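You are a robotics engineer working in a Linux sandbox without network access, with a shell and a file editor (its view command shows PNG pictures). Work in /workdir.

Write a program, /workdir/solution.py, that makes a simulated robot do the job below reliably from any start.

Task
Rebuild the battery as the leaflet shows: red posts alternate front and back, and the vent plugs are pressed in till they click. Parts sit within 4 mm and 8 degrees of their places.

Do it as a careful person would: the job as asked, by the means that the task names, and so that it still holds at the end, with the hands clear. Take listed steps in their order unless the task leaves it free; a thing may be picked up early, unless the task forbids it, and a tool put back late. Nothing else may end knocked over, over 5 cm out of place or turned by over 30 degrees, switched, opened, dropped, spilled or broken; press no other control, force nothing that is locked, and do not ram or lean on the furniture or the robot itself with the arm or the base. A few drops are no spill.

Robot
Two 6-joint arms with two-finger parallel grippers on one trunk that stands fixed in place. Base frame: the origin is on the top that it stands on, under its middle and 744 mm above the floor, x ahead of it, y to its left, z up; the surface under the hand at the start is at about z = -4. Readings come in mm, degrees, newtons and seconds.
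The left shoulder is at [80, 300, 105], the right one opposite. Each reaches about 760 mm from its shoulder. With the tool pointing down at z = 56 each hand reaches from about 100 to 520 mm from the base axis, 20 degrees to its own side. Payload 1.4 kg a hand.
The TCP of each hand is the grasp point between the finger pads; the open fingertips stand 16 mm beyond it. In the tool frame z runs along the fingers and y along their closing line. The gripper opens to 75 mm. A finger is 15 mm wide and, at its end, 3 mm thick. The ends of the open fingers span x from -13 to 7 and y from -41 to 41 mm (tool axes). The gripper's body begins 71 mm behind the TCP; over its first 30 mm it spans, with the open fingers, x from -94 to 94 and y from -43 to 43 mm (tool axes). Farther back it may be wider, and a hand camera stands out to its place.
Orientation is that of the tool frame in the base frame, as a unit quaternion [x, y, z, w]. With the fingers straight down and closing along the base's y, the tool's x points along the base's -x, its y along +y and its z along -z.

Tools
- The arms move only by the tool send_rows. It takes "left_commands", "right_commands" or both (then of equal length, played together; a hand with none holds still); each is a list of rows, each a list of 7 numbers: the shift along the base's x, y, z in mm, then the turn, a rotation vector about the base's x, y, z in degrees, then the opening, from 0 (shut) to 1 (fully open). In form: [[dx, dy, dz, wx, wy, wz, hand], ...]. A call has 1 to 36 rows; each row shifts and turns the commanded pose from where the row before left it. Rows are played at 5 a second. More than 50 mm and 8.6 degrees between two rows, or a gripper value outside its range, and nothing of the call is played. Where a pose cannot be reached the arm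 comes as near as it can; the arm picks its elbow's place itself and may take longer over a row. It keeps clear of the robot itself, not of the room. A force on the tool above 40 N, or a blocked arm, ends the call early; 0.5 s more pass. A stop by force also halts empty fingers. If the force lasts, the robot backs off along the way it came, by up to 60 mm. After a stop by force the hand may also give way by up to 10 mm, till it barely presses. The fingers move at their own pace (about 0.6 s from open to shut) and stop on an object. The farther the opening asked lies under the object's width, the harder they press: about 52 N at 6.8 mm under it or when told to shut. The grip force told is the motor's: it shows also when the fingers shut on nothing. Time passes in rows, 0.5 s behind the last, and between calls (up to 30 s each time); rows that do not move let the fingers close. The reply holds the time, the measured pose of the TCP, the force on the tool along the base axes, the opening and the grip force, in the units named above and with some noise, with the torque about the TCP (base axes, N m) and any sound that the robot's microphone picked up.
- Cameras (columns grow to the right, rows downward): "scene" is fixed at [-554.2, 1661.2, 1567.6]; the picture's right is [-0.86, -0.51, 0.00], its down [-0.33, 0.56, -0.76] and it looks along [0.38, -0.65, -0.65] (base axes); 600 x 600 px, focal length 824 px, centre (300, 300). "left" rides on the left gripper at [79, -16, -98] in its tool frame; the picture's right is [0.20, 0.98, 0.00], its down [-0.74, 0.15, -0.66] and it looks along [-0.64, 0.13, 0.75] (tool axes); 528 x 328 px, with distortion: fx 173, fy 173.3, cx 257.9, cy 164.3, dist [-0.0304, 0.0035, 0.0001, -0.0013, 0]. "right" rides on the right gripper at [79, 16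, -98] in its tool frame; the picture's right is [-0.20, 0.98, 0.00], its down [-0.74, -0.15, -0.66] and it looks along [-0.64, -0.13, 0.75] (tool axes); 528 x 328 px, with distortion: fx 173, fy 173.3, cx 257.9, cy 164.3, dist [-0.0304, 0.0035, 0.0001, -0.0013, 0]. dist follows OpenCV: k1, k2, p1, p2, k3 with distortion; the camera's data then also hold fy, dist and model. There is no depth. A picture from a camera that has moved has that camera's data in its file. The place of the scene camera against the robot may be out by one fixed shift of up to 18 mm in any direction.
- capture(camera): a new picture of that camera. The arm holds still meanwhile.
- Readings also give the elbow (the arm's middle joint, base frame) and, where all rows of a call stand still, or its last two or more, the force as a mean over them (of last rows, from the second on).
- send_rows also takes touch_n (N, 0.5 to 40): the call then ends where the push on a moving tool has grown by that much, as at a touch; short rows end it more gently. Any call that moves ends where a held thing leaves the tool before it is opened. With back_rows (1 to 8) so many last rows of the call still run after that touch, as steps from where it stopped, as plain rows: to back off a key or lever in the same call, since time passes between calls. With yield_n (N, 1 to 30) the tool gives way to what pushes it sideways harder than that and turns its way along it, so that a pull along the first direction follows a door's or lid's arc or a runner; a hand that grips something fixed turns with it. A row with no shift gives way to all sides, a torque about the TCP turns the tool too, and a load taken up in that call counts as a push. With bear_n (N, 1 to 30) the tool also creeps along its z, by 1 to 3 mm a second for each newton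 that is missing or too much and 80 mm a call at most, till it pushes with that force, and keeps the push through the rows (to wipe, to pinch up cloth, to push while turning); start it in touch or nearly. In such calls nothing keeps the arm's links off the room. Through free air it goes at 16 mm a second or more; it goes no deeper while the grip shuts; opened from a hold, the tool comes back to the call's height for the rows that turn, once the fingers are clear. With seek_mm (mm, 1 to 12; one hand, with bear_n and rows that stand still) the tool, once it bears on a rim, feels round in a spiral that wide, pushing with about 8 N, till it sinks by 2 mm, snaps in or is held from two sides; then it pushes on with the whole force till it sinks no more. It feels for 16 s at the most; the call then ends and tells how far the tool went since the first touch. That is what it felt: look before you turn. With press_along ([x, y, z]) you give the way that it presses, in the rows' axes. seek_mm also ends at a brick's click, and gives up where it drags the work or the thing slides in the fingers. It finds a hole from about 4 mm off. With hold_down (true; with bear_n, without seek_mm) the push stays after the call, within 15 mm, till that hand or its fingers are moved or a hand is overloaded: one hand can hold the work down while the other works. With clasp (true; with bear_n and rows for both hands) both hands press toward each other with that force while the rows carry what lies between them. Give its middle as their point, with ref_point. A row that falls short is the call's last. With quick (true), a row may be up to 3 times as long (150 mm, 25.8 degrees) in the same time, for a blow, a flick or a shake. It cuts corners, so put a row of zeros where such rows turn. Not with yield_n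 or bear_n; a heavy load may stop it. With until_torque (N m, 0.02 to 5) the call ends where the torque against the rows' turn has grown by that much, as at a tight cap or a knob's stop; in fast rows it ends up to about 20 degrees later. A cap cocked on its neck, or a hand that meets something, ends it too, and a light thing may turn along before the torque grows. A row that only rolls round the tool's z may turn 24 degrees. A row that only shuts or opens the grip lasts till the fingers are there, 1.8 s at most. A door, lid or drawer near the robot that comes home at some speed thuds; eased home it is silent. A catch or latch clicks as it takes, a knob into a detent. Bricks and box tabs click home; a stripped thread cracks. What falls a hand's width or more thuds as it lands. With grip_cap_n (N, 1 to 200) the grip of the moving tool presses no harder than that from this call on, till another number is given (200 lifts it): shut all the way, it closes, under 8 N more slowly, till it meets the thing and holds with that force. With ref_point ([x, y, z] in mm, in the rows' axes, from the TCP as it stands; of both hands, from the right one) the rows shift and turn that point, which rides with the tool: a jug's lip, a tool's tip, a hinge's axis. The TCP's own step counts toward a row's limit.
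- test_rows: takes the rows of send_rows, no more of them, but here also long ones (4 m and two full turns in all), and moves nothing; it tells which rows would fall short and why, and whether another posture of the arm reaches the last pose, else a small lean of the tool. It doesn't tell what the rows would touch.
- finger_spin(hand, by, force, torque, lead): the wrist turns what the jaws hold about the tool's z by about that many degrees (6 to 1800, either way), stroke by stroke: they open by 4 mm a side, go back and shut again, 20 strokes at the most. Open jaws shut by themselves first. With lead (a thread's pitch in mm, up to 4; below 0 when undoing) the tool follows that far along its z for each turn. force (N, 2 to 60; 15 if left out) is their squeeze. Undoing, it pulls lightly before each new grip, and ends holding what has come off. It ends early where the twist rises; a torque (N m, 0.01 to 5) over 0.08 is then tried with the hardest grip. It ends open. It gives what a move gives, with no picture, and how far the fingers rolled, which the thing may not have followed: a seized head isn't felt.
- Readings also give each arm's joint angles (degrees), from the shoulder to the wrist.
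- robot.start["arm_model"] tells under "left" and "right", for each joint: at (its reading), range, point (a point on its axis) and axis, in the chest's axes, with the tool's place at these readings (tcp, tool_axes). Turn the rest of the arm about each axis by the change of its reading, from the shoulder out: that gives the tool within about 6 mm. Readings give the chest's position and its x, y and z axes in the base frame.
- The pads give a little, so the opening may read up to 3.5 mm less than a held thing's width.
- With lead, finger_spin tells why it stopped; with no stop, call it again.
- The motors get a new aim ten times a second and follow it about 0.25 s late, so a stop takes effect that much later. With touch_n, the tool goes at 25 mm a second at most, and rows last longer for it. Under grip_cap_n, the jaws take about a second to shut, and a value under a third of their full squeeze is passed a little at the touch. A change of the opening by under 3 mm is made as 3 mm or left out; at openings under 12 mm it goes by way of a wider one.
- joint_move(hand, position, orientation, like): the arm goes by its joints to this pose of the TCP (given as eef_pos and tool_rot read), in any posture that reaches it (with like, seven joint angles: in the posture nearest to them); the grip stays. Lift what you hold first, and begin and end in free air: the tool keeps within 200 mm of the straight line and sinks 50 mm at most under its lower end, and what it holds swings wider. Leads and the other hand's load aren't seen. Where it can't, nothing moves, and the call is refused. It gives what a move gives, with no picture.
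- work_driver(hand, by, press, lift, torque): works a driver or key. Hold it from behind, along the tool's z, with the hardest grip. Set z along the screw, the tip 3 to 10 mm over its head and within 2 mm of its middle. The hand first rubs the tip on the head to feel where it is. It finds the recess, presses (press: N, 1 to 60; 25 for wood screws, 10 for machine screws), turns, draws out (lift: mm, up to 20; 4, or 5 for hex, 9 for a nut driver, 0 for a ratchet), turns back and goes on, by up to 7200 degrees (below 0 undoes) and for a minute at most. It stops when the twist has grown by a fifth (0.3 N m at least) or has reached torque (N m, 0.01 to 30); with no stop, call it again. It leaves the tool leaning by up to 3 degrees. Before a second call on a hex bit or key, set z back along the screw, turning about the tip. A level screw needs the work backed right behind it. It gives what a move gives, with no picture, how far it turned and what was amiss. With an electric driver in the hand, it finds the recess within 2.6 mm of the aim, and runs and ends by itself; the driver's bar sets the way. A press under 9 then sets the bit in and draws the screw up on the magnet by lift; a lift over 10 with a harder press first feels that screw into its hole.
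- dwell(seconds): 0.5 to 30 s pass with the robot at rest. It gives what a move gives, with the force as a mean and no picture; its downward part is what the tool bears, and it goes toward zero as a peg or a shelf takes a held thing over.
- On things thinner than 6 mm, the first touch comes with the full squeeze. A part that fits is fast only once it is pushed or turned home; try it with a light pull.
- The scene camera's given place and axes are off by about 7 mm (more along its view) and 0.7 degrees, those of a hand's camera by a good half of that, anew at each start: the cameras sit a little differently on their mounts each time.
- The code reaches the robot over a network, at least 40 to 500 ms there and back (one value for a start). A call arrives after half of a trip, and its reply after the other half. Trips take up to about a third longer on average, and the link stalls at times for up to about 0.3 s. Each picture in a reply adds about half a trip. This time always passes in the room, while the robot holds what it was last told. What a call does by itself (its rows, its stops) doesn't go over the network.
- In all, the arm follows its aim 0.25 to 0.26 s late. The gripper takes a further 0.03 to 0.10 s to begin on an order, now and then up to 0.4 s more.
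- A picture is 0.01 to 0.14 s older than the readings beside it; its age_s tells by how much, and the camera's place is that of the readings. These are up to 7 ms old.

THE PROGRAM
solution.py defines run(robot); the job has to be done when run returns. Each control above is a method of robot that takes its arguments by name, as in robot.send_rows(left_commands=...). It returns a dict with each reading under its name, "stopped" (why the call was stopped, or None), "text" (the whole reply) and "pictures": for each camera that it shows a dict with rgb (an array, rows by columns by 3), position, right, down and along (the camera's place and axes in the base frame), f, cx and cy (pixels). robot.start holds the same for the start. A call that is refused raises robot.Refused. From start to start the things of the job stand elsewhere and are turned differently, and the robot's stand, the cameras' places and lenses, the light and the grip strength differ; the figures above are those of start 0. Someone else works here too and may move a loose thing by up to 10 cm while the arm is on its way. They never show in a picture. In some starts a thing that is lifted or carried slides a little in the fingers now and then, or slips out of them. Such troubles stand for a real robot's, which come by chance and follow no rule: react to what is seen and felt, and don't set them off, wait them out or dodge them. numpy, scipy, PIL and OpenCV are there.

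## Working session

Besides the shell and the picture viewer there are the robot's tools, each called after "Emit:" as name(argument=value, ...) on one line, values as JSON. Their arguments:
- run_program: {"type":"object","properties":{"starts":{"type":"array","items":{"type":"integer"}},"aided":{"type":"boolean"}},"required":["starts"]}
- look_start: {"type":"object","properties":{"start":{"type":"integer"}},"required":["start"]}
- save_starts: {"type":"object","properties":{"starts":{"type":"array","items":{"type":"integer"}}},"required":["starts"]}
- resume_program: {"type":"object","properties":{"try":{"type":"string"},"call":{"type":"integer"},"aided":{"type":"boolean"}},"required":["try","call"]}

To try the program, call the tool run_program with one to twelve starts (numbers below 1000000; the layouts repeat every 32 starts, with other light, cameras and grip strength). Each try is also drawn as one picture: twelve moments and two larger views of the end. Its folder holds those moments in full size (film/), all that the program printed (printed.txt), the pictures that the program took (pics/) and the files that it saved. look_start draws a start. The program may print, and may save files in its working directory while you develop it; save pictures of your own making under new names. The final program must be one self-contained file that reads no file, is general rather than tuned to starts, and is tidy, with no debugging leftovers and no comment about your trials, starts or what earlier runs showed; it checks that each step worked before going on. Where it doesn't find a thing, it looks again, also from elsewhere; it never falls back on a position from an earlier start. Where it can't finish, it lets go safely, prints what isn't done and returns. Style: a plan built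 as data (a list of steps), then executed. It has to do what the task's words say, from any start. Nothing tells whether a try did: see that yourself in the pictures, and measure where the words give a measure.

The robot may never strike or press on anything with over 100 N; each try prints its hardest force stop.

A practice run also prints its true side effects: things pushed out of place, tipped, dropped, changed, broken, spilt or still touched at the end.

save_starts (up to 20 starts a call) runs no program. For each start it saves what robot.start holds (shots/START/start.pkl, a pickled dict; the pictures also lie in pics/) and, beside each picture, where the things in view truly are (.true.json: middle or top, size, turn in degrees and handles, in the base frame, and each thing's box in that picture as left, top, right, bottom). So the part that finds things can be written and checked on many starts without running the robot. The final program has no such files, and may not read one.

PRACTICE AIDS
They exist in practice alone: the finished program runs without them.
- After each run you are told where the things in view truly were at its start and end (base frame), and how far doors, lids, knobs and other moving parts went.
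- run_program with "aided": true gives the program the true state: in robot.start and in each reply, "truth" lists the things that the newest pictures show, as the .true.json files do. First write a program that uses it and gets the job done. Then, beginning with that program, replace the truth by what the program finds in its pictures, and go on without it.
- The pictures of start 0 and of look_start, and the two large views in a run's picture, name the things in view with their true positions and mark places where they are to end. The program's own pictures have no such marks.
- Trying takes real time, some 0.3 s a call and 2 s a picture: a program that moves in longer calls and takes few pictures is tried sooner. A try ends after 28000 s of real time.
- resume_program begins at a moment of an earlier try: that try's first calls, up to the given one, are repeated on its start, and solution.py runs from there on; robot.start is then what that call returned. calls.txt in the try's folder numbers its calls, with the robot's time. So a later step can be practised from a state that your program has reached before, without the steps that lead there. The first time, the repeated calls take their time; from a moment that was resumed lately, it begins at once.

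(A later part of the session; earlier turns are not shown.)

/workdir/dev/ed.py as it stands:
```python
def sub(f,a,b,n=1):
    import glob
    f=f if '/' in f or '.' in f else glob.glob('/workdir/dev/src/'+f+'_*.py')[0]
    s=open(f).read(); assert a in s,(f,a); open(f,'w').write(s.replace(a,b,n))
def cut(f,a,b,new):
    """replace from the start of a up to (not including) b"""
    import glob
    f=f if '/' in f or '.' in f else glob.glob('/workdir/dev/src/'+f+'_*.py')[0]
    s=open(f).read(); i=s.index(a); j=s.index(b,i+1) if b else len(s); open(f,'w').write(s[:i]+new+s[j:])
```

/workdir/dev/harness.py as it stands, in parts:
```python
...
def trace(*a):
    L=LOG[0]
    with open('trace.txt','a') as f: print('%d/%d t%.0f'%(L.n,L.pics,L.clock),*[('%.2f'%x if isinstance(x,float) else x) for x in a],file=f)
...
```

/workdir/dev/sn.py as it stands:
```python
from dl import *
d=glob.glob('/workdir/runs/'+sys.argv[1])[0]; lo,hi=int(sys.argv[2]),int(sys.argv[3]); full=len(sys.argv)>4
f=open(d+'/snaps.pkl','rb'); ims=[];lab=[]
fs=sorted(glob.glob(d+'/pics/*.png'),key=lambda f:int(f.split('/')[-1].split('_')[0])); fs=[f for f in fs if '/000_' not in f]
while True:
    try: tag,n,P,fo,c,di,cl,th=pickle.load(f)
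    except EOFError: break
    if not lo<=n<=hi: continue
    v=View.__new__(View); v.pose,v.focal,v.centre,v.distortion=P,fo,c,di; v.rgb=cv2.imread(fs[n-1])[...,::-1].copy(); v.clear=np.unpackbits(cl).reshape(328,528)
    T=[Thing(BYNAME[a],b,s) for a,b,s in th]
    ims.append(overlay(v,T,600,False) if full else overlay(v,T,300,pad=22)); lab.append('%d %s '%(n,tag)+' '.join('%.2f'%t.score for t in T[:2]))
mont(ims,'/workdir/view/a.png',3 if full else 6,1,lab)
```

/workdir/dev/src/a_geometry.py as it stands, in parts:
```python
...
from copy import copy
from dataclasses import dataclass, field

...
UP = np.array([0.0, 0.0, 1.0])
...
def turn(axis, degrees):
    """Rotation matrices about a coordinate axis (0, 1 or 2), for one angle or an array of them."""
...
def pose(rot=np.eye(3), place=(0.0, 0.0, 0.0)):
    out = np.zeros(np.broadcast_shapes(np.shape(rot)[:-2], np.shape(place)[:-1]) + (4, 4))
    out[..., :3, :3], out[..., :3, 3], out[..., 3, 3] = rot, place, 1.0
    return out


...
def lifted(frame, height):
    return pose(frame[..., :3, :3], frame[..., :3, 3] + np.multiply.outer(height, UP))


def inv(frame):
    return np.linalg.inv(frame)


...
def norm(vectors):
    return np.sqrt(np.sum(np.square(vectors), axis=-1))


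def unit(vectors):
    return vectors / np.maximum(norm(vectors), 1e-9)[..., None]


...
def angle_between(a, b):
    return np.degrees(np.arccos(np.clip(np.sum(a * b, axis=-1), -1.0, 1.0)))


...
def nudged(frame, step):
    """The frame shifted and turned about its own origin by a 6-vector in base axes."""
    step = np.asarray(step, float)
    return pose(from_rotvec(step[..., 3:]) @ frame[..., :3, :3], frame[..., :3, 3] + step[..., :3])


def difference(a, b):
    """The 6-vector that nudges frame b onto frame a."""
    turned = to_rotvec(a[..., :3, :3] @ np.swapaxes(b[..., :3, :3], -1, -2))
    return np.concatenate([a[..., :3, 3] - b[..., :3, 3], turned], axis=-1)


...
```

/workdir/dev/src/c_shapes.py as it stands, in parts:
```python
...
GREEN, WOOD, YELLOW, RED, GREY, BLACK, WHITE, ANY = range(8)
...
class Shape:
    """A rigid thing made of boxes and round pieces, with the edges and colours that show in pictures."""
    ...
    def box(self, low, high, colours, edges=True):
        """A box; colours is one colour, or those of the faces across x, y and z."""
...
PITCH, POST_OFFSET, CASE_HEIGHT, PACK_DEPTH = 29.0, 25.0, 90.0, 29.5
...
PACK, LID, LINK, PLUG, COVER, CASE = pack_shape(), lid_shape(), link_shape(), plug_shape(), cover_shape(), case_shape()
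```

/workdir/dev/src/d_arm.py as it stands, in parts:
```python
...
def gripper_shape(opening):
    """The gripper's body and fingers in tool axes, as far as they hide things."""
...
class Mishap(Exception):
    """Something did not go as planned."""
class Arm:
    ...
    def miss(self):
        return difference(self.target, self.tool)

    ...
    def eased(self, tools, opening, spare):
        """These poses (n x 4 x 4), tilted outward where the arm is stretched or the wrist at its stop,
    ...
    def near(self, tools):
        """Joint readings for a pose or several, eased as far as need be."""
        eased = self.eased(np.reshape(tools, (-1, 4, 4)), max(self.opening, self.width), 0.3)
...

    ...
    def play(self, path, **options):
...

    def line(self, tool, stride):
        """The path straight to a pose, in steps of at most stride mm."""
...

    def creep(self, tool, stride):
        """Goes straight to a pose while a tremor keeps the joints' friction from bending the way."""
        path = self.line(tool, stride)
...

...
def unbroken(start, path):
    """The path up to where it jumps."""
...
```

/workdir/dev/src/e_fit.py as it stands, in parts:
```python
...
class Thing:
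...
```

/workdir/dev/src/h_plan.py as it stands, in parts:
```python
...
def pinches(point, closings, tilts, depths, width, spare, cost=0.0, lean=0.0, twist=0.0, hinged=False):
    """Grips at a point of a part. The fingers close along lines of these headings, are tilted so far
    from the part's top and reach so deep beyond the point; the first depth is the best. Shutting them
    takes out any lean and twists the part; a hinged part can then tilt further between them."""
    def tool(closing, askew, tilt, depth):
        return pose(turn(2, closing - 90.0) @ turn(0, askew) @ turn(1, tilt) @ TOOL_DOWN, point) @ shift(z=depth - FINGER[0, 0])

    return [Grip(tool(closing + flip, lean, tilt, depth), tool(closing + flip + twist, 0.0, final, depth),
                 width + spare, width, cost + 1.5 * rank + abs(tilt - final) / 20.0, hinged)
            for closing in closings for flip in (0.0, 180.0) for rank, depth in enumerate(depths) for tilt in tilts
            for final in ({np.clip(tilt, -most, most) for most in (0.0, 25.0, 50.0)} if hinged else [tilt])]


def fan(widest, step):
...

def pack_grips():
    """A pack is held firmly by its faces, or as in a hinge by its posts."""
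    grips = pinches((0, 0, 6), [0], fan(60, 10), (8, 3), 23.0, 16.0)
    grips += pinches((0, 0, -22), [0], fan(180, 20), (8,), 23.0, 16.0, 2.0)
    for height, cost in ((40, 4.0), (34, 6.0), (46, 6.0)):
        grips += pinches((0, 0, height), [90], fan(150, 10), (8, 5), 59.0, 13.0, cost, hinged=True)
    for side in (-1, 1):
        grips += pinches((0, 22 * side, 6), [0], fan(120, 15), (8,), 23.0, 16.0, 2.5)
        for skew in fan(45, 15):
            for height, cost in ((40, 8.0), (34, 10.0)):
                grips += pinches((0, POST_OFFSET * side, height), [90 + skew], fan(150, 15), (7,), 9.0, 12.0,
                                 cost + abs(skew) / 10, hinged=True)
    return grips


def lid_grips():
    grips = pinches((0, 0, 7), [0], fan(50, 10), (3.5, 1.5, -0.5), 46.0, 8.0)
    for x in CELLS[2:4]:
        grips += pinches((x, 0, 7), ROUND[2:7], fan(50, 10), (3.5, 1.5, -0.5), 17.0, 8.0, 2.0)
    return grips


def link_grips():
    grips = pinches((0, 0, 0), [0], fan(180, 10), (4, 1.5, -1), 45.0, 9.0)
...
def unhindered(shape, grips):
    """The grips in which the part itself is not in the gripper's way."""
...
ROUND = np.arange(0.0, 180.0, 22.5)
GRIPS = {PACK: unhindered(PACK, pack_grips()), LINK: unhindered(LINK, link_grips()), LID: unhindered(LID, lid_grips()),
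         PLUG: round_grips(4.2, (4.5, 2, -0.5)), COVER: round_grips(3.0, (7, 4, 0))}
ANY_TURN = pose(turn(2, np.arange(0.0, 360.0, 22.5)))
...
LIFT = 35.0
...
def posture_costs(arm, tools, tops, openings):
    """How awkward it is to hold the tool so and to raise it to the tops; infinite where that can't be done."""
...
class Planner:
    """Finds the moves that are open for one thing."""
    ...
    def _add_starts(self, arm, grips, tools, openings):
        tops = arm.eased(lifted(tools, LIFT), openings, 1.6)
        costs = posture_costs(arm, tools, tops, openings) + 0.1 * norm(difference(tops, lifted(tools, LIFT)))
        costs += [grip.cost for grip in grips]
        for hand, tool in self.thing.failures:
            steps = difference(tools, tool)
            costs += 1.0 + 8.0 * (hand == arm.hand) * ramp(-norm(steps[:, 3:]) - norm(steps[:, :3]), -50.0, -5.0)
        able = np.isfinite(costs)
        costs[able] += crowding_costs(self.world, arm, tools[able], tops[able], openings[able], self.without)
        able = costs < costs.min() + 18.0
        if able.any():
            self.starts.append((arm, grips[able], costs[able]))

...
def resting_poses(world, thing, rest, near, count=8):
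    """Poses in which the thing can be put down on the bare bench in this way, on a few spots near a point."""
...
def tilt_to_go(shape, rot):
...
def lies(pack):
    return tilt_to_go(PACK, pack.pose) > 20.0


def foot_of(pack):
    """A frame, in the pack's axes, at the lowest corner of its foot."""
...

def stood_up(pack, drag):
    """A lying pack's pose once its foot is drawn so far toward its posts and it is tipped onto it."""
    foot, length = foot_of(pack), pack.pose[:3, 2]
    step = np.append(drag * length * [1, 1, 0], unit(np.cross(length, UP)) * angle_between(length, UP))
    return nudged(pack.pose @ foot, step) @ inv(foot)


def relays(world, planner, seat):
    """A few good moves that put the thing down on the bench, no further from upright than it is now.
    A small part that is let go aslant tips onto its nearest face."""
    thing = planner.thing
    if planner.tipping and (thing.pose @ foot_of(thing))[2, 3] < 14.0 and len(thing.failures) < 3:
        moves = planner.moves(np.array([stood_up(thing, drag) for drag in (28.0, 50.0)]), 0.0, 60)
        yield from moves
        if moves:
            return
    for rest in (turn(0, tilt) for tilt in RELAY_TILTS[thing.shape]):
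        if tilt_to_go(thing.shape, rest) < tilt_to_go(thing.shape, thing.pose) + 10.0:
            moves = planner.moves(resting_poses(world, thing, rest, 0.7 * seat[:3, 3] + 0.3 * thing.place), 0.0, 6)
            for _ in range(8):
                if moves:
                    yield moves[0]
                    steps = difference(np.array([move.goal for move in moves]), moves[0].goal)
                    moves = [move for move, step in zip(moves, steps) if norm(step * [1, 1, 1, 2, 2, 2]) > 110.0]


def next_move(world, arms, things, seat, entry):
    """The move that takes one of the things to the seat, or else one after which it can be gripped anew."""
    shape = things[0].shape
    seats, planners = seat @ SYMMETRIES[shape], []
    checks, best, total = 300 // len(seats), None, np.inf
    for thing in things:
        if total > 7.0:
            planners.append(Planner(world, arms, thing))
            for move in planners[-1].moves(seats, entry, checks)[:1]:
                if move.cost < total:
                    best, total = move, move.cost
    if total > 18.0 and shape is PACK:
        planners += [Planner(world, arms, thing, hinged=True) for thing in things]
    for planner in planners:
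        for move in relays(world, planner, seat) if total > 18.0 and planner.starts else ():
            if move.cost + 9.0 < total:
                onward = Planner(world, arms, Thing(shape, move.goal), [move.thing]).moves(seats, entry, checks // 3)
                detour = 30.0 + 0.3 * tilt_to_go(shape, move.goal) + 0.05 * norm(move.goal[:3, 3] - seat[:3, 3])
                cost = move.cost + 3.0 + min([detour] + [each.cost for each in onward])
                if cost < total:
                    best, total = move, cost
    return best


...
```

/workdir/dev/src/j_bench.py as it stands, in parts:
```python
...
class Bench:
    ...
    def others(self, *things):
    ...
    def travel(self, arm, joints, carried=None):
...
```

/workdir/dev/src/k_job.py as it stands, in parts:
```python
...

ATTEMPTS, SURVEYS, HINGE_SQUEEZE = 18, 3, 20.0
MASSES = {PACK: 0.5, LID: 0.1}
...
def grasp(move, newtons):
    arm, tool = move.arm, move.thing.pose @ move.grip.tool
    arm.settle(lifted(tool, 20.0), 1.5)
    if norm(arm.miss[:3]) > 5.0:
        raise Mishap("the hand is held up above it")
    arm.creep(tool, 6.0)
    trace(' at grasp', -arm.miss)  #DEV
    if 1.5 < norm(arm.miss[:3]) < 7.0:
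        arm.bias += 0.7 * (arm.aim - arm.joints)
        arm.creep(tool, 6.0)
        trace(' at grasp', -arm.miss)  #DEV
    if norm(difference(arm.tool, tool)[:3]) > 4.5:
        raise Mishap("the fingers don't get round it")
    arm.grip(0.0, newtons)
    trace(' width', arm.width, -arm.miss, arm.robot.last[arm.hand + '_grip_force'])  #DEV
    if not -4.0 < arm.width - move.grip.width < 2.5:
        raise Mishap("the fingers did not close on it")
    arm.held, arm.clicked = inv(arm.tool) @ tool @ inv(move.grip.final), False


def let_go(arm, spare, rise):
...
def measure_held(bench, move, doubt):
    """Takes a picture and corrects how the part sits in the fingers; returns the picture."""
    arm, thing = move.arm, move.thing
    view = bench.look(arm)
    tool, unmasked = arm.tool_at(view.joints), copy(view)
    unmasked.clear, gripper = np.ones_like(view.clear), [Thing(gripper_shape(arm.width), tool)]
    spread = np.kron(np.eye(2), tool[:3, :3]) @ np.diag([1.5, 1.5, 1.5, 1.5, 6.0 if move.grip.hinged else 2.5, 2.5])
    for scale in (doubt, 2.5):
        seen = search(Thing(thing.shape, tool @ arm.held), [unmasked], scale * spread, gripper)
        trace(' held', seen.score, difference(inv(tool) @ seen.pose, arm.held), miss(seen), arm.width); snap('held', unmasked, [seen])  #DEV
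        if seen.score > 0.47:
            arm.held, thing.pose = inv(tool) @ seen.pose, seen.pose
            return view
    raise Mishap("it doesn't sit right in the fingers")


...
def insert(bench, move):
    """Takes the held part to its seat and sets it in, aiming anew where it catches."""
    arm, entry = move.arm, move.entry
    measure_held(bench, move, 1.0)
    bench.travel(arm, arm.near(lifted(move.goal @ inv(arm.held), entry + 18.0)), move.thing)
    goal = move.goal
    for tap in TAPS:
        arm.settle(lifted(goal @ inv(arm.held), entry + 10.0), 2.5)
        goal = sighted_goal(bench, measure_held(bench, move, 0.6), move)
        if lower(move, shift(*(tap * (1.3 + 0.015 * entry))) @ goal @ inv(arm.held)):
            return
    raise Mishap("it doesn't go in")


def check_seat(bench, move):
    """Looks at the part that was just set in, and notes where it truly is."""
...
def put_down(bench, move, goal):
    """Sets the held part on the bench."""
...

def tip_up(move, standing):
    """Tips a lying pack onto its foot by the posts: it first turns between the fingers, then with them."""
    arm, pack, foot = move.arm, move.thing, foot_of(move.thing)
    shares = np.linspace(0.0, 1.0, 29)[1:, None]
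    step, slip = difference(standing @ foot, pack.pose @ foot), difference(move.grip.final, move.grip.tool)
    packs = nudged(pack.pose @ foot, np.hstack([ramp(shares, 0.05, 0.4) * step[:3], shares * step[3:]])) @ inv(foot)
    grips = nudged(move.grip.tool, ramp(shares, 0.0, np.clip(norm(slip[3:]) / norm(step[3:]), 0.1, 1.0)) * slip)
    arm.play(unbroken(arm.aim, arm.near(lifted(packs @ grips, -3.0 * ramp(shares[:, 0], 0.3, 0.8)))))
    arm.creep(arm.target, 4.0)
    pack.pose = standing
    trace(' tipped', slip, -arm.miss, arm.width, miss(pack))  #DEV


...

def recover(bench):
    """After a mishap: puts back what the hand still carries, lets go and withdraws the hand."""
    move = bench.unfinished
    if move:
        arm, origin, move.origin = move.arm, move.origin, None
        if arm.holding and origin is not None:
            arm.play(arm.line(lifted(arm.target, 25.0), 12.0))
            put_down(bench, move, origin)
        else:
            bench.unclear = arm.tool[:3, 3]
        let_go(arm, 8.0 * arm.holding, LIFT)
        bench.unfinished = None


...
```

View /workdir/runs/018_start0/film.png

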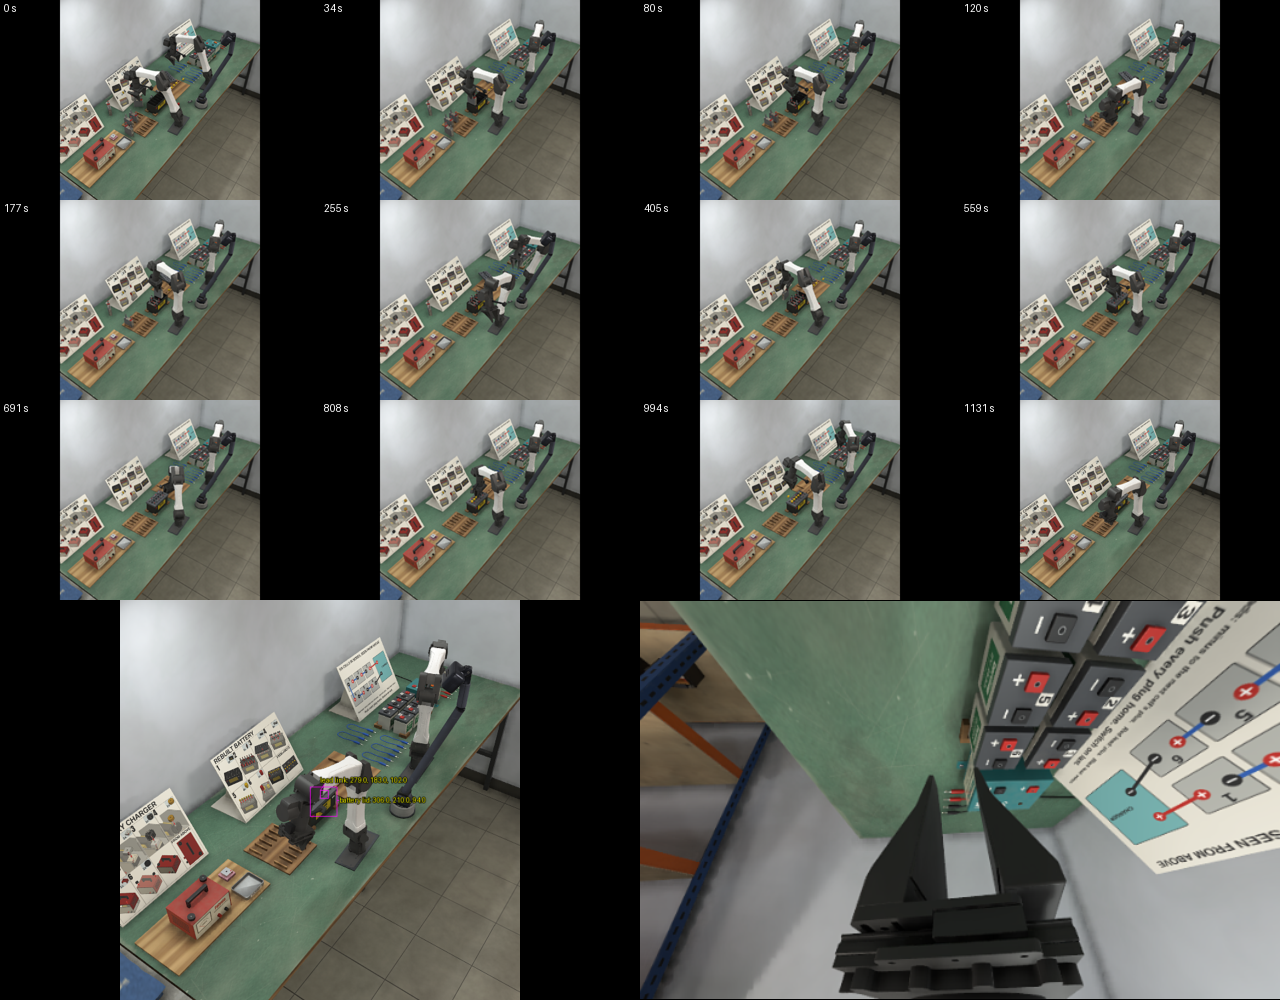

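```bash
cd /workdir/runs; s=22; n=$(grep -n "DONE plate pack of cell 4" 018_start$s/trace.txt | cut -d: -f1); tail -n +$n 018_start$s/trace.txt | grep -v "settle\|recheck link\|recheck plug" | cut -c1-170 | head -30; echo; s=0;  n=$(grep -n "DONE plate pack of cell 5" 018_start$s/trace.txt | cut -d: -f1); tail -n +$n 018_start$s/trace.txt | grep -v "settle\|recheck" | cut -c1-170 | head -32; n=$(grep -n "DONE link of cells 5" 018_start$s/trace.txt | cut -d: -f1); tail -n +$n 018_start$s/trace.txt | grep -v "settle\|recheck" | cut -c1-170 | head -22;  n=$(grep -n "DONE vent plug of cell 5" 018_start$s/trace.txt | cut -d: -f1); tail -n +$n 018_start$s/trace.txt | grep -v "settle\|recheck" | cut -c1-170 | head -50
```

```text
98/18 t185 DONE plate pack of cell 4
98/18 t185 == plate pack of cell 5 left [348.0   7.4  12.6] w59 tilt 10>25 14.25 posts part 90>0
101/19 t195  look 0.80 [-0.0 -0.8 -0.4  0.2 -0.2 -0.2] T[ 0.2  0.7 -0.2] t90/90
104/19 t202  at grasp [ 0.7 -1.1  1.8 -0.1  0.1  0.0]
105/19 t204  at grasp [ 0.2  0.6 -1.8 -0.1  0.0  0.1]
106/19 t206  width 63.00 [ 0.1 -0.5 -1.3 -0.2 -0.1  0.0] 16.00
106/19 t206 MISHAP the fingers did not close on it
137/33 t256   recheck pack [348.0   6.6  12.2] 0.71
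137/33 t256 == plate pack of cell 5 left [595.9 148.0  55.4] w9 tilt 44>45 15.21 posts part 0>0
141/34 t273  look 0.77 [-1.8  1.8 -1.7  0.2 -0.1 -0.3] T[ 2.4 -0.8  1.3] t0/0
145/34 t282  at grasp [ 0.1  0.1  3.5 -0.2 -0.5  0.1]
146/34 t284  at grasp [-0.7  1.1  1.7  0.1 -0.0  0.1]
147/34 t285  width 8.30 [-0.8  0.0  1.8  0.1 -0.0  0.1] 54.20
152/35 t296  held 0.75 [ 0.3  1.0  0.4 -1.0  0.5 -0.4] T[ 2.1 -1.2  3.2] t1/0 8.30
154/35 t300  put down [-1.4 -1.2  2.4 -0.3 -0.0 -0.1] T[-0.9 -3.8  4.2] t1/0
156/35 t302 == plate pack of cell 5 right [ 410.0 -120.0   54.8] w23 tilt 10>9 4.60 SEAT part 0>0
159/36 t313  look 0.77 [ 0.2 -2.7  0.1  0.2 -0.5 -2.5] T[-0.1 -1.1  0.1] t0/0
162/36 t320  at grasp [ 1.4 -0.2  2.8  0.1 -0.3 -0.2]
163/36 t322  at grasp [ 0.5  0.5  1.1  0.0 -0.2  0.1]
164/36 t324  width 23.80 [ 0.5  0.4  1.1 -0.1 -0.2  0.0] 54.70
166/37 t325  held 0.66 [ 0.8  0.1 -0.4  0.8  0.2  0.1] T[0.9 0.3 1.0] t1/0 23.80
169/38 t331  held 0.68 [-0.2  0.4  0.2 -0.5 -0.1 -0.0] T[ 0.6 -1.1  1.9] t1/0 23.80
169/38 t331  base 0.54 [-1.1  1.5 -0.4 -0.2 -0.1 -0.2]
173/38 t340  lowered 75.00 [ 1.0 -0.3  0.5 -0.2  0.1 -0.2]
174/38 t343  lowered 33.01 [ 0.9  0.1  2.3 -0.1 -0.2 -0.0]
177/39 t346  base 0.58 [-0.2  0.6 -0.3 -0.1 -0.0 -0.4]
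177/39 t346  after 0.79 [ 0.2  0.6  0.2  0.0  0.8 -0.1] T[0.1 0.8 0.5] t0/0 False
177/39 t346 DONE plate pack of cell 5
177/39 t346 == plate pack of cell 6 left [347.9   7.3  12.8] w59 tilt 40>25 16.02 posts part 89>0
180/40 t357  look 0.71 [ 0.9 -0.4 -1.5  0.2 -0.1 -0.4] T[-0.6  1.5  0.7] t90/90

114/22 t233 DONE plate pack of cell 5
114/22 t233 == plate pack of cell 6 left [601.6 464.3  55.0] w23 tilt 45>44 16.36 SEAT part 0>0
116/23 t238  look 0.79 [ 4.3 -0.7 -0.4  0.5  0.6 -0.8] T[-3.3  1.2  0.5] t0/0
118/23 t243  at grasp [-2.8 -1.0 -8.2 -0.6  0.9 -0.0]
118/23 t243 MISHAP the fingers don't get round it
148/37 t289 == plate pack of cell 6 left [602.0 463.3  55.5] w23 tilt 30>29 6.01 relay part 0>0
152/38 t303  look 0.77 [ 1.2  0.9 -0.0  0.4  0.0 -0.6] T[-0.5  0.7 -0.5] t0/0
155/38 t310  at grasp [-0.9  0.3 -8.0 -0.2  0.7  0.0]
155/38 t310 MISHAP the fingers don't get round it
185/52 t357 == plate pack of cell 6 left [602.9 463.0  54.3] w23 tilt 39>40 13.02 relay part 0>0
189/53 t372  look 0.74 [-0.4  0.7  0.3  0.3 -0.4 -0.6] T[0.1 1.2 0.5] t0/0
192/53 t380  at grasp [-0.6  0.1  0.5 -0.1  0.1  0.2]
193/53 t381  width 23.90 [ 0.5  0.9  0.7  0.2 -0.2  0.2] 51.90
197/54 t390  held 0.73 [-1.3  0.1 -1.7  0.8 -0.1  0.2] T[ 0.0 -0.5  2.2] t1/0 23.90
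199/54 t394  put down [ 0.3 -1.3  2.2 -0.7  0.2  0.0] T[ 0.9 -1.8  4.2] t1/0
201/54 t397 == plate pack of cell 6 left [450.0 160.0  54.8] w23 tilt 10>9 6.09 SEAT part 0>0
203/55 t405  look 0.74 [ 1.7 -2.8 -0.0 -0.5  0.0 -1.1] T[-0.8  3.0  0.2] t0/0
205/55 t410  at grasp [ 0.3  0.5  1.6 -0.1 -0.2  0.2]
206/55 t412  at grasp [-0.9  1.6 -0.9  0.1  0.1 -0.0]
207/55 t414  width 23.90 [-0.9  0.8 -0.9  0.2 -0.0 -0.2] 51.90
209/56 t415  held 0.57 [ 1.4 -0.0 -0.4 -0.2 -0.0 -0.0] T[-1.3  1.3  1.3] t1/0 23.90
212/57 t423  held 0.57 [ 0.2  0.1 -0.1 -0.1  0.1 -0.2] T[-1.4 -1.0  0.9] t0/0 23.90
212/57 t423  base 0.43 [ 1.3  1.7  0.0 -0.1  0.1  0.2]
216/57 t433  lowered 75.00 [ 0.6 -0.6  0.1  0.0 -0.1 -0.0]
217/57 t436  lowered 35.10 [ 0.9 -0.7  1.0 -0.2 -0.2 -0.0]
220/58 t439  base 0.46 [ 1.5  0.8  0.0 -0.1  0.1  0.1]
220/58 t439  after 0.71 [ 0.4 -0.2  0.8 -0.2  0.7 -0.2] T[2.4 0.4 0.5] t0/0 False
220/58 t439 DONE plate pack of cell 6
220/58 t439 == lid right [ 423.0 -179.8   21.3] w17 tilt 37>40 13.88 SEAT part 6>0
223/59 t448  look 0.82 [-2.6  0.5 -0.8  0.1 -0.0 -0.2] T[ 2.8 -1.3  1.4] t7/6
225/59 t453  at grasp [ 0.9 -0.6  0.6  0.0 -0.1  0.1]
226/59 t455  width 16.10 [ 0.8 -0.8  0.7 -0.1 -0.1  0.0] 52.00
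329/82 t664 DONE link of cells 5 and 6
329/82 t664 == vent plug of cell 1 left [300.9  94.6  10.4] w17 tilt 14>14 2.87 SEAT part 0>0
331/83 t671  look 0.93 [ 0.1 -3.3 -0.7 -8.2  0.8  0.0] T[-0.2  2.3  1.4] t0/8
335/83 t680  at grasp [ 0.2 -0.4  1.2 -0.0  0.1  0.0]
336/83 t682  width 16.40 [ 0.4 -0.4  1.3 -0.0  0.1  0.0] 52.10
338/84 t684  held 0.26 [ 0.6  1.7  1.0  0.4 -0.1  1.1] T[-0.8  1.5  1.6] t1/1 16.40
338/84 t684  held 0.25 [0.8 1.7 1.1 0.6 2.2 2.4] T[-0.8  1.3  1.8] t1/3 16.40
338/84 t684 MISHAP it doesn't sit right in the fingers
342/85 t690  held 0.28 [0.8 1.7 0.9 0.3 0.1 1.0] T[-1.2  1.7  2.2] t0/0 16.40
342/85 t690  held 0.29 [-5.2  2.8  1.1 -3.3 12.2  1.4] T[-0.0  7.5  3.9] t0/12 16.40
344/85 t694  put down [ 0.0 -0.7  1.3 -0.2 -0.1 -0.0] T[1.8 2.3 1.4] t0/0
346/85 t696 == vent plug of cell 1 left [311.9 -11.8  18.5] w17 tilt 0>0 1.85 SEAT part 0>0
348/86 t702  look 0.90 [ 0.8  0.2 -1.1  1.5 -0.0 -0.0] T[-1.2 -0.9  1.6] t0/1
351/86 t710  at grasp [ 0.3 -0.1  0.8  0.0 -0.1  0.1]
352/86 t711  width 16.40 [ 0.4  0.0  0.8  0.1 -0.0  0.1] 52.20
354/87 t712  held 0.76 [-0.3  1.1 -0.6  0.5 -1.7  0.0] T[-0.6 -1.8  0.1] t1/1 16.40
357/88 t719  held 0.79 [-0.1  0.0  0.4  0.4  0.3  0.0] T[-1.0 -0.9  1.8] t2/0 16.40
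357/88 t719  base 0.83 [ 1.3  0.4 -0.4  0.0  0.2  0.2]
359/88 t724  lowered -1.00 [ 0.8  0.8  1.3 -0.0  0.3  0.1]
360/88 t726    press 6.00 [ 1.6  0.2  0.2 -0.0  0.2  0.1] [-1.2, -0.2, 3.6] False
361/88 t727    press 12.00 [ 1.7 -0.5 -0.3  0.0  0.2 -0.0] [-1.1, 0.6, 8.7] False
362/88 t728 TEXT heard: snap
465/103 t928 DONE vent plug of cell 5
465/103 t928 == vent plug of cell 6 right [ 282.0 -233.0   13.7] w17 tilt 30>35 4.31 relay part 180>115
468/104 t937  look 0.53 [-1.0 -1.6 -0.2  6.1  4.5 -1.2] 
471/104 t944  at grasp [-0.3  0.2  1.4  0.0  0.2  0.3]
472/104 t946  width 16.40 [ 0.1 -0.1  1.3  0.0  0.1  0.1] 52.20
476/105 t956  held 0.51 [-0.9  1.0  1.2 -0.5 -1.4 -0.9]  16.40
478/105 t960  put down [ 2.3  0.6  7.4  0.4 -0.5  0.2] 
509/119 t1013   in seat? 0.03 [ 0.7 -0.3 -0.3  0.5  0.0 -0.0]
509/119 t1013   found plug [433.1 138.4   9.9] 94.27 0.75 
509/119 t1013 == vent plug of cell 6 left [433.1 138.4   9.9] w17 tilt 34>59 15.23 SEAT part 94>0
512/120 t1028  look 0.89 [ 0.6 -0.2  0.0  2.6 -0.0  3.2] 
514/120 t1033  at grasp [ 0.3 -0.4  3.8 -0.1 -0.4  0.3]
515/120 t1035  at grasp [-0.0 -0.1  1.0  0.0  0.1  0.1]
516/120 t1036  width 16.60 [-0.3 -0.8  0.6  0.0  0.1  0.1] 51.50
518/121 t1038  held 0.71 [-1.2  1.0 -0.2  0.0  1.7 -0.2]  16.60
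521/122 t1046  held 0.51 [-0.6 -0.0  0.5 -0.0 -0.8  0.1] T[  2.7  29.5 -18.1] t0/0 16.60
521/122 t1046  base 0.82 [ 0.2  1.6 -1.5  0.1  0.0  0.3]
523/122 t1052  lowered -1.00 [ 3.0 -3.6  9.2 -1.0 -0.9  0.2]
525/123 t1054  held 0.50 [-0.4  0.3  0.6  0.2 -3.1 -1.8] T[  2.5  27.8 -16.1] t0/2 16.60
525/123 t1054  base 0.83 [ 0.1  1.4 -1.2  0.1 -0.1  0.2]
527/123 t1060  lowered -1.00 [ 3.6 -3.9  9.0 -1.1 -0.9  0.0]
529/124 t1062  held 0.58 [-0.8  0.3  0.5  0.1 -2.5 -1.3] T[  2.7  27.7 -15.7] t0/1 16.60
529/124 t1062  base 0.81 [ 0.1  1.2 -1.2  0.1  0.0  0.4]
533/124 t1073  lowered -1.00 [ 1.4 -1.7  4.4 -0.6 -0.7  0.1]
534/124 t1074    press 6.00 [-0.1 -2.4  2.2 -0.8 -0.2 -0.3] [0.2, -0.5, 4.2] False
535/124 t1076    press 12.00 [-1.7 -2.4 -0.6 -0.6  0.6 -0.5] [1.3, -0.7, 8.8] False
536/124 t1077    press 18.00 [-3.4 -2.9 -4.7 -0.6  1.3 -0.7] [2.4, -0.2, 12.8] False
537/124 t1078    press 24.00 [-5.8 -2.6 -8.4 -0.1  2.0 -1.2] [3.5, -2.5, 18.2] False
538/124 t1080 TEXT heard: snap
538/124 t1080    press 30.00 [ -7.8  -3.9 -10.6  -0.4   3.0  -1.8] [2.6, -0.9, 24.5] True
541/124 t1084 DONE vent plug of cell 6
541/124 t1084 == plus terminal cover left [158.8  99.1  10.6] w17 tilt 7>7 1.82 SEAT part 0>0
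543/125 t1089  look 0.96 [ 0.8 -1.5 -0.8 -1.3  0.2  0.0] T[-0.8  1.2  1.2] t0/1
545/125 t1094  at grasp [0.0 0.0 1.9 0.3 0.3 0.0]
546/125 t1096  at grasp [ 0.0 -1.3  0.2  0.0  0.0  0.2]
547/125 t1097  width 16.40 [-0.1 -1.3  0.2  0.0  0.0  0.2] 52.20
549/126 t1099  held 0.89 [-0.5  1.4  1.0  1.7 -0.8 -0.6] T[-2.6  2.3  2.2] t1/2 16.40
552/127 t1107  held 0.79 [ 0.1  0.1 -0.1  0.7  0.3 -0.2] T[-1.7 -1.5  3.0] t2/0 16.40
552/127 t1107  base 0.64 [ 0.9  0.3 -0.6  0.1  0.1  0.2]
556/127 t1117  lowered -1.00 [ 1.7  0.1  0.1 -0.0 -0.6  0.1]
557/127 t1119    press 6.00 [ 1.2 -1.4 -0.2 -0.1 -0.3  0.1] [1.2, 0.4, 6.1] False
558/127 t1120    press 12.00 [ 1.2 -1.3 -0.7 -0.2 -0.3  0.2] [0.3, -0.4, 9.5] False
559/127 t1121    press 18.00 [ 1.3 -1.5 -1.1 -0.3 -0.4 -0.1] [0.9, 0.9, 12.7] False
560/127 t1123    press 24.00 [ 1.2 -1.1 -1.5 -0.5 -0.3  0.1] [0.5, 0.3, 18.9] False
564/128 t1126  base 0.64 [ 0.9  0.8 -0.5  0.2  0.1  0.3]
564/128 t1126  after 0.94 [ 0.4 -1.1 -0.3 -0.3 -0.4 -0.0] T[ 0.4 -1.3  0.5] t0/0 False
564/128 t1126 DONE plus terminal cover
```

```bash
cd /workdir/dev; cat q17.py; python q17.py 018_start0 left 114 119;  python q17.py 018_start0 left 152 156; python sn.py 018_start0 83 88 full
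```

```text
exec(open('/workdir/dev/dl.py').read())
d='/workdir/runs/'+sys.argv[1]; h=sys.argv[2]; lo,hi=map(int,sys.argv[3:5])
L=readlog(d); cmd=told(h,L[0][2])
for i,(n,kw,r) in enumerate(L):
    if n=='send_rows':
        for row in kw.get(h+'_commands',[]): cmd=nudged(cmd,row[:6])
    if n=='joint_move' and kw['hand']==h: cmd=pose(Rotation.from_quat(kw['orientation']).as_matrix(),kw['position'])
    if n in('send_rows','joint_move'):
        if lo<=i<hi: print(i,n[:4],len(kw.get(h+'_commands',[])),told(h,r)[:3,3].round(0),'told-cmd',difference(told(h,r),cmd).round(0),jr(h,r).round(0),[l[:400] for l in r['text'].splitlines() if 'short' in l or 'stopped' in l] if len(sys.argv)>5 else '')
        if r.get('stopped'): cmd=told(h,r)
115 send 18 [583. 486. 108.] told-cmd [-1.  0.  8.  0. -1. -0.] [ 28.  53.  37.  65. -40. -60.] 
117 send 8 [588. 485.  82.] told-cmd [-1.  0. -2. -0.  0. -0.] [ 27.  59.  32.  68. -40. -61.] 
118 send 9 [586. 484.  56.] told-cmd [-3. -1. -8. -1.  1. -0.] [ 27.  57.  41.  61. -40. -61.] 
153 send 8 [602. 470.  88.] told-cmd [-1. -0.  3. -0. -0.  0.] [ 29.  58.  37.  72. -27. 113.] 
154 send 8 [604. 468.  86.] told-cmd [-0. -1.  2.  0. -0. -0.] [ 28.  59.  36.  72. -27. 113.] 
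155 send 9 [602. 470.  57.] told-cmd [-2.  0. -6. -0.  1.  0.] [ 29.  58.  43.  66. -27. 113.] 
```

View /workdir/view/a.png

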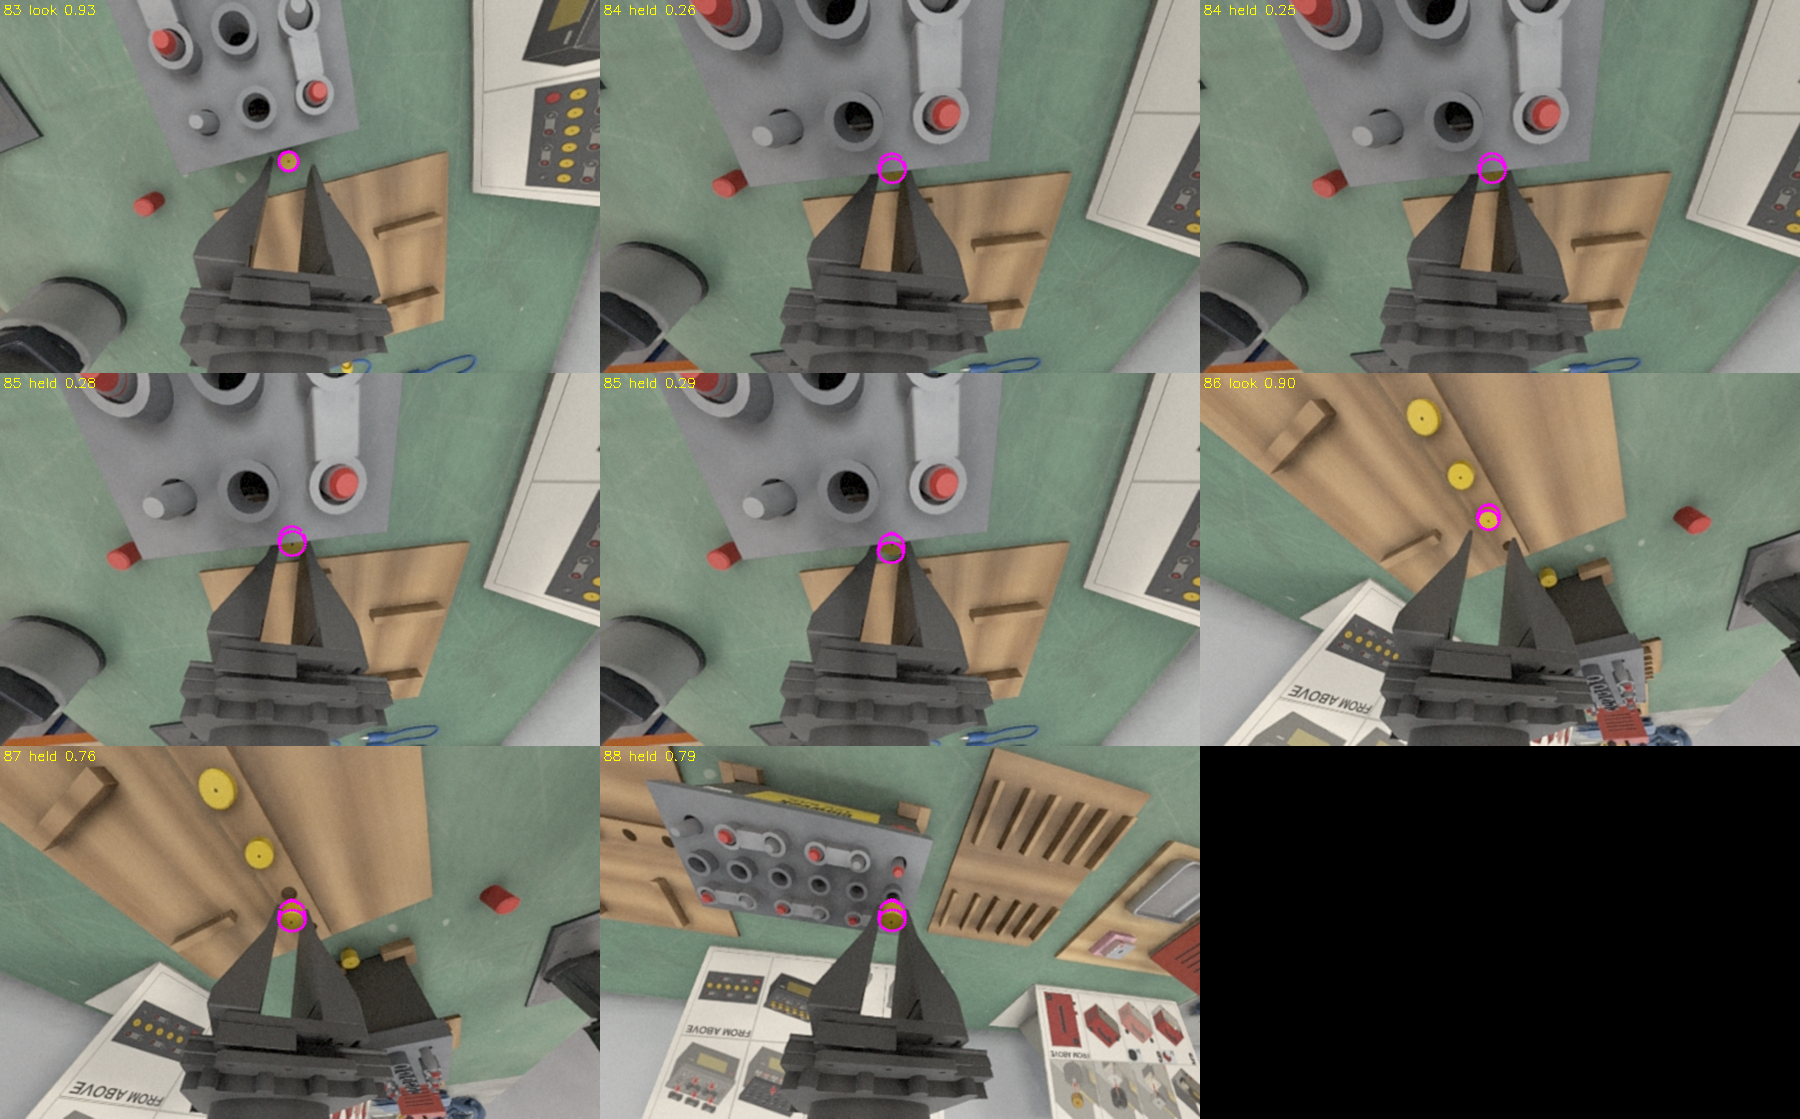

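```bash
cd /workdir/dev; rm -rf old/src6; cp -r src old/src6; cat > e2.py <<'EOF'
from ed import *
sub('a','from dataclasses import dataclass, field','from dataclasses import dataclass, field, replace')
sub('h','''                 width + spare, width, cost + 1.5 * rank + abs(tilt - final) / 20.0, hinged)
            for closing in closings for flip in (0.0, 180.0) for rank, depth in enumerate(depths) for tilt in tilts
            for final in ({np.clip(tilt, -most, most) for most in (0.0, 25.0, 50.0)} if hinged else [tilt])]
''','''                 width + spare, width, cost + 1.5 * rank + abs(tilt - final) / 40.0, hinged)
            for closing in closings for flip in (0.0, 180.0) for rank, depth in enumerate(depths) for tilt in tilts
            for final in ({np.sign(tilt) * min(abs(tilt), most) for most in (-25, 0, 25, 50)} if hinged else [tilt])]
''')
cut('h','def pack_grips','def lid_grips','''def pack_grips():
    grips = pinches((0, 0, 6), [0], fan(60, 10), (8, 3), 23.0, 16.0)
    grips += pinches((0, 0, -22), [0], fan(180, 20), (8,), 23.0, 16.0, 2.0)
    for side in (-1, 1):
        grips += pinches((0, 22 * side, 6), [0], fan(120, 15), (8,), 23.0, 16.0, 2.5)
    return grips


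def post_grips():
    """Grips that hold a pack by one post or both, as in a hinge, well clear of its body."""
    grips, body = [], Shape(50.0)
    body.box((-13.5, -40.0, -56.0), (13.5, 40.0, 25.0), ANY)
    for height, cost in ((40, 4.0), (35, 6.0), (45, 5.0)):
        grips += pinches((0, 0, height), [90], fan(150, 10), (8, 5), 59.0, 13.0, cost, hinged=True)
    for side in (-1, 1):
        for skew in fan(45, 15):
            for height, cost in ((40, 10.0), (45, 11.0)):
                grips += pinches((0, POST_OFFSET * side, height), [90 + skew], fan(150, 15), (7,), 9.0, 12.0,
                                 cost + abs(skew) / 10, hinged=True)
    return unhindered(body, grips)


''')
sub('h','''GRIPS = {PACK: unhindered(PACK, pack_grips()), LINK: unhindered(LINK, link_grips()), LID: unhindered(LID, lid_grips()),
         PLUG:''','''GRIPS = {PACK: unhindered(PACK, pack_grips()) + post_grips(),
         LID: unhindered(LID, lid_grips()), LINK: unhindered(LINK, link_grips()),
         PLUG:''')
sub('h','''        tops = arm.eased(lifted(tools, LIFT), openings, 1.6)
        costs = posture_costs(arm, tools, tops, openings) + 0.1 * norm(difference(tops, lifted(tools, LIFT)))
''','''        wished = tipped(self.thing) @ np.array([grip.final for grip in grips]) if self.tipping else lifted(tools, LIFT)
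        tops = arm.eased(wished, openings, 1.6)
        costs = posture_costs(arm, tools, tops, openings) + 0.1 * norm(difference(tops, wished))
''')
cut('h','def stood_up','def relays','''def tipped(pack):
    """A lying pack's pose once its posts are raised till it leans by only 30 degrees, its foot trailing."""
    foot, length = foot_of(pack), pack.pose[:3, 2]
    rise = angle_between(length, UP) - 30.0
    step = np.append(0.55 * rise * unit(length * [1, 1, 0]), rise * unit(np.cross(length, UP)))
    return nudged(pack.pose @ foot, step) @ inv(foot)


''')
sub('h','return tilt_to_go(PACK, pack.pose) > 20.0','return tilt_to_go(PACK, pack.pose) > 35.0')
cut('h','    if planner.tipping and (thing.pose @ foot_of','    for rest in (turn(0, tilt)','')
sub('h','def next_move(','''def standing_place(world, move):
    """The move's goal, or a place near it, where the arm can stand the part up as it now sits in the fingers."""
    planner, grip = Planner(world, [], move.thing), replace(move.grip, final=inv(move.arm.held))
    planner.starts.append((move.arm, np.array([grip]), np.zeros(1)))
    moves = [each for each in planner.moves(move.goal[None], 0.0, 1) if each.cost < 10.0]
    moves = moves or planner.moves(resting_poses(world, move.thing, np.eye(3), move.goal[:3, 3], 16), 0.0, 1)
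    return (moves + [move])[0].goal


def next_move(''')
cut('k','    arm.creep(tool, 6.0)\n','    if norm(difference(arm.tool, tool)','''    arm.creep(tool, 6.0)
    trace(' at grasp', -arm.miss)  #DEV
    for gain, tolerance in ((0.7, 1.5), (0.4, 3.0)):
        if tolerance < norm(arm.miss[:3]) < 13.0 and arm.miss[2] > -7.0:
            arm.bias += gain * (arm.aim - arm.joints)
            arm.creep(tool, 6.0)
            trace(' at grasp', -arm.miss)  #DEV
''')
sub('k','''    unmasked.clear, gripper = np.ones_like(view.clear), [Thing(gripper_shape(arm.width), tool)]
''','''    unmasked.clear, others = np.ones_like(view.clear), [Thing(gripper_shape(arm.width), tool), *bench.others(thing)]
''')
sub('k','scale * spread, gripper)','scale * spread, others)')
sub('k','''    measure_held(bench, move, 1.0)
    bench.travel(arm, arm.near(lifted(move.goal @ inv(arm.held), entry + 18.0)), move.thing)
''','''    bench.travel(arm, arm.near(lifted(move.goal @ inv(arm.held), entry + 18.0)), move.thing)
''')
sub('k','measure_held(bench, move, 0.6)','measure_held(bench, move, 0.8)')
cut('k','def tip_up','def recover','''def tip_up(move):
    """Raises the posts of a lying pack, which turn between the fingers, and then grips them firmly."""
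    arm, pack, foot = move.arm, move.thing, foot_of(move.thing)
    shares = np.linspace(0.0, 1.0, 21)[1:, None]
    packs = nudged(pack.pose @ foot, shares * difference(tipped(pack) @ foot, pack.pose @ foot)) @ inv(foot)
    grips = nudged(move.grip.tool, shares * difference(move.grip.final, move.grip.tool))
    arm.load, pack.pose = 0.7 * MASSES[PACK], packs[-1]
    arm.play(unbroken(arm.aim, arm.near(packs @ grips)))
    arm.creep(arm.target, 4.0)
    trace(' tipped', difference(move.grip.final, move.grip.tool), -arm.miss, arm.width, arm.robot.last[arm.hand + '_grip_force'])  #DEV
    arm.grip(0.0)
    if abs(arm.width - move.grip.width) > 4.0:
        raise Mishap("it slipped while it was tipped up")
    arm.held = inv(arm.target) @ pack.pose


def carry(bench, move):
    """Takes the part to its goal and lets it go there."""
    arm, thing = move.arm, move.thing
    tipping = move.grip.hinged and lies(thing)
    grasp(move, HINGE_SQUEEZE if tipping else 200.0)
    if tipping:
        tip_up(move)
    arm.load, move.origin = MASSES.get(thing.shape, 0.0), move.goal if tipping else thing.pose
    path = arm.line(lifted(arm.target, LIFT), 10.0)
    arm.play(np.vstack([path, path[-1]]))
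    if arm.load:
        measure_held(bench, move, 1.5 if tipping else 1.0)
    if move.grip.hinged:
        move.origin = move.goal = standing_place(bench.world, move)
    if move.entry:
        insert(bench, move)
    else:
        put_down(bench, move, move.goal)
    thing.pose, move.origin = move.goal, None
    let_go(arm, 6.0 if move.entry else move.grip.opening - move.grip.width, max(LIFT, move.entry - 30.0))
    if move.entry and not arm.clicked:
        check_seat(bench, move)
    elif not move.entry and tilt_to_go(thing.shape, move.goal) > 1.0:
        bench.things.remove(thing)
        bench.unclear = thing.place


''')
sub('k','18, 3, 20.0','18, 3, 11.0')
EOF
python e2.py; (python q7.py 3 5 7 11 13 > /tmp/a.txt 2>&1 &) ; timeout 560 python q7.py 1 19 22 31 0 > /tmp/b.txt 2>&1; sleep 10; cat /tmp/a.txt /tmp/b.txt
```

```text
== 3 . . . . . pa(91)l9:19>0/14+pa(0)l23:10>10/5 . . . . . . . . . . . . .
== 5 . . . . pa(0)l23:20>19/2+pa(0)l23:10>10/5 pa(89)l59:30>25/15+pa(0)l23:10>10/5 . . . . . . . . . . . pl(90)l17:45>45/12 co(89)r17:30>60/18
== 7 . . . . . pa(80)r59:39>50/17+pa(0)r23:10>10/4 . . . . . li(0)r16:21>15/40 . . . . . pl(151)r17:17>35/17+pl(90)r17:45>44/17 .
== 11 . . . . pa(0)l9:45>45/23+pa(0)l23:10>9/4 pa(71)l9:46>50/24+pa(0)l23:10>9/5 li(6)l17:37>39/15 . . . . . . . . . . . .
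== 13 . . . . pa(0)l59:49>50/14+pa(0)l23:10>9/4 FAILpack(90)[492. 365.  12.] . . . . . li(0)l16:14>0/16 . . . . . . .
== 1 . . . . pa(0)l23:0>0/1+pa(0)l23:10>9/4 pa(74)l9:48>50/26+pa(0)l23:10>9/4 . . . . . li(12)l16:21>29/13 . . . . . . .
== 19 . . . . pa(0)l23:59>59/13+pa(0)l23:10>9/4 pa(80)l59:49>50/50+pa(0)l23:10>9/4 . . . . . none . . . . . . .
== 22 . . . pa(0)l23:29>30/14 pa(0)l9:44>45/17+pa(0)r23:10>10/5 FAILpack(90)[348.   7.  13.] . . . . . li(0)r16:19>19/14 . . . . . pl(179)r17:44>19/11+pl(90)r17:37>52/14 .
== 31 . . . . . pa(69)l59:11>50/12+pa(0)l23:10>9/5 . . . . . . . . . . . pl(88)l17:16>14/4+pl(90)r17:45>44/15 .
== 0 . . . pa(0)r23:49>50/9+pa(0)l23:10>9/4 . pa(0)l23:45>44/16 li(6)r17:37>40/14 . . . . . . . . . . pl(180)r17:30>35/4+pl(90)l17:29>59/15 .
```

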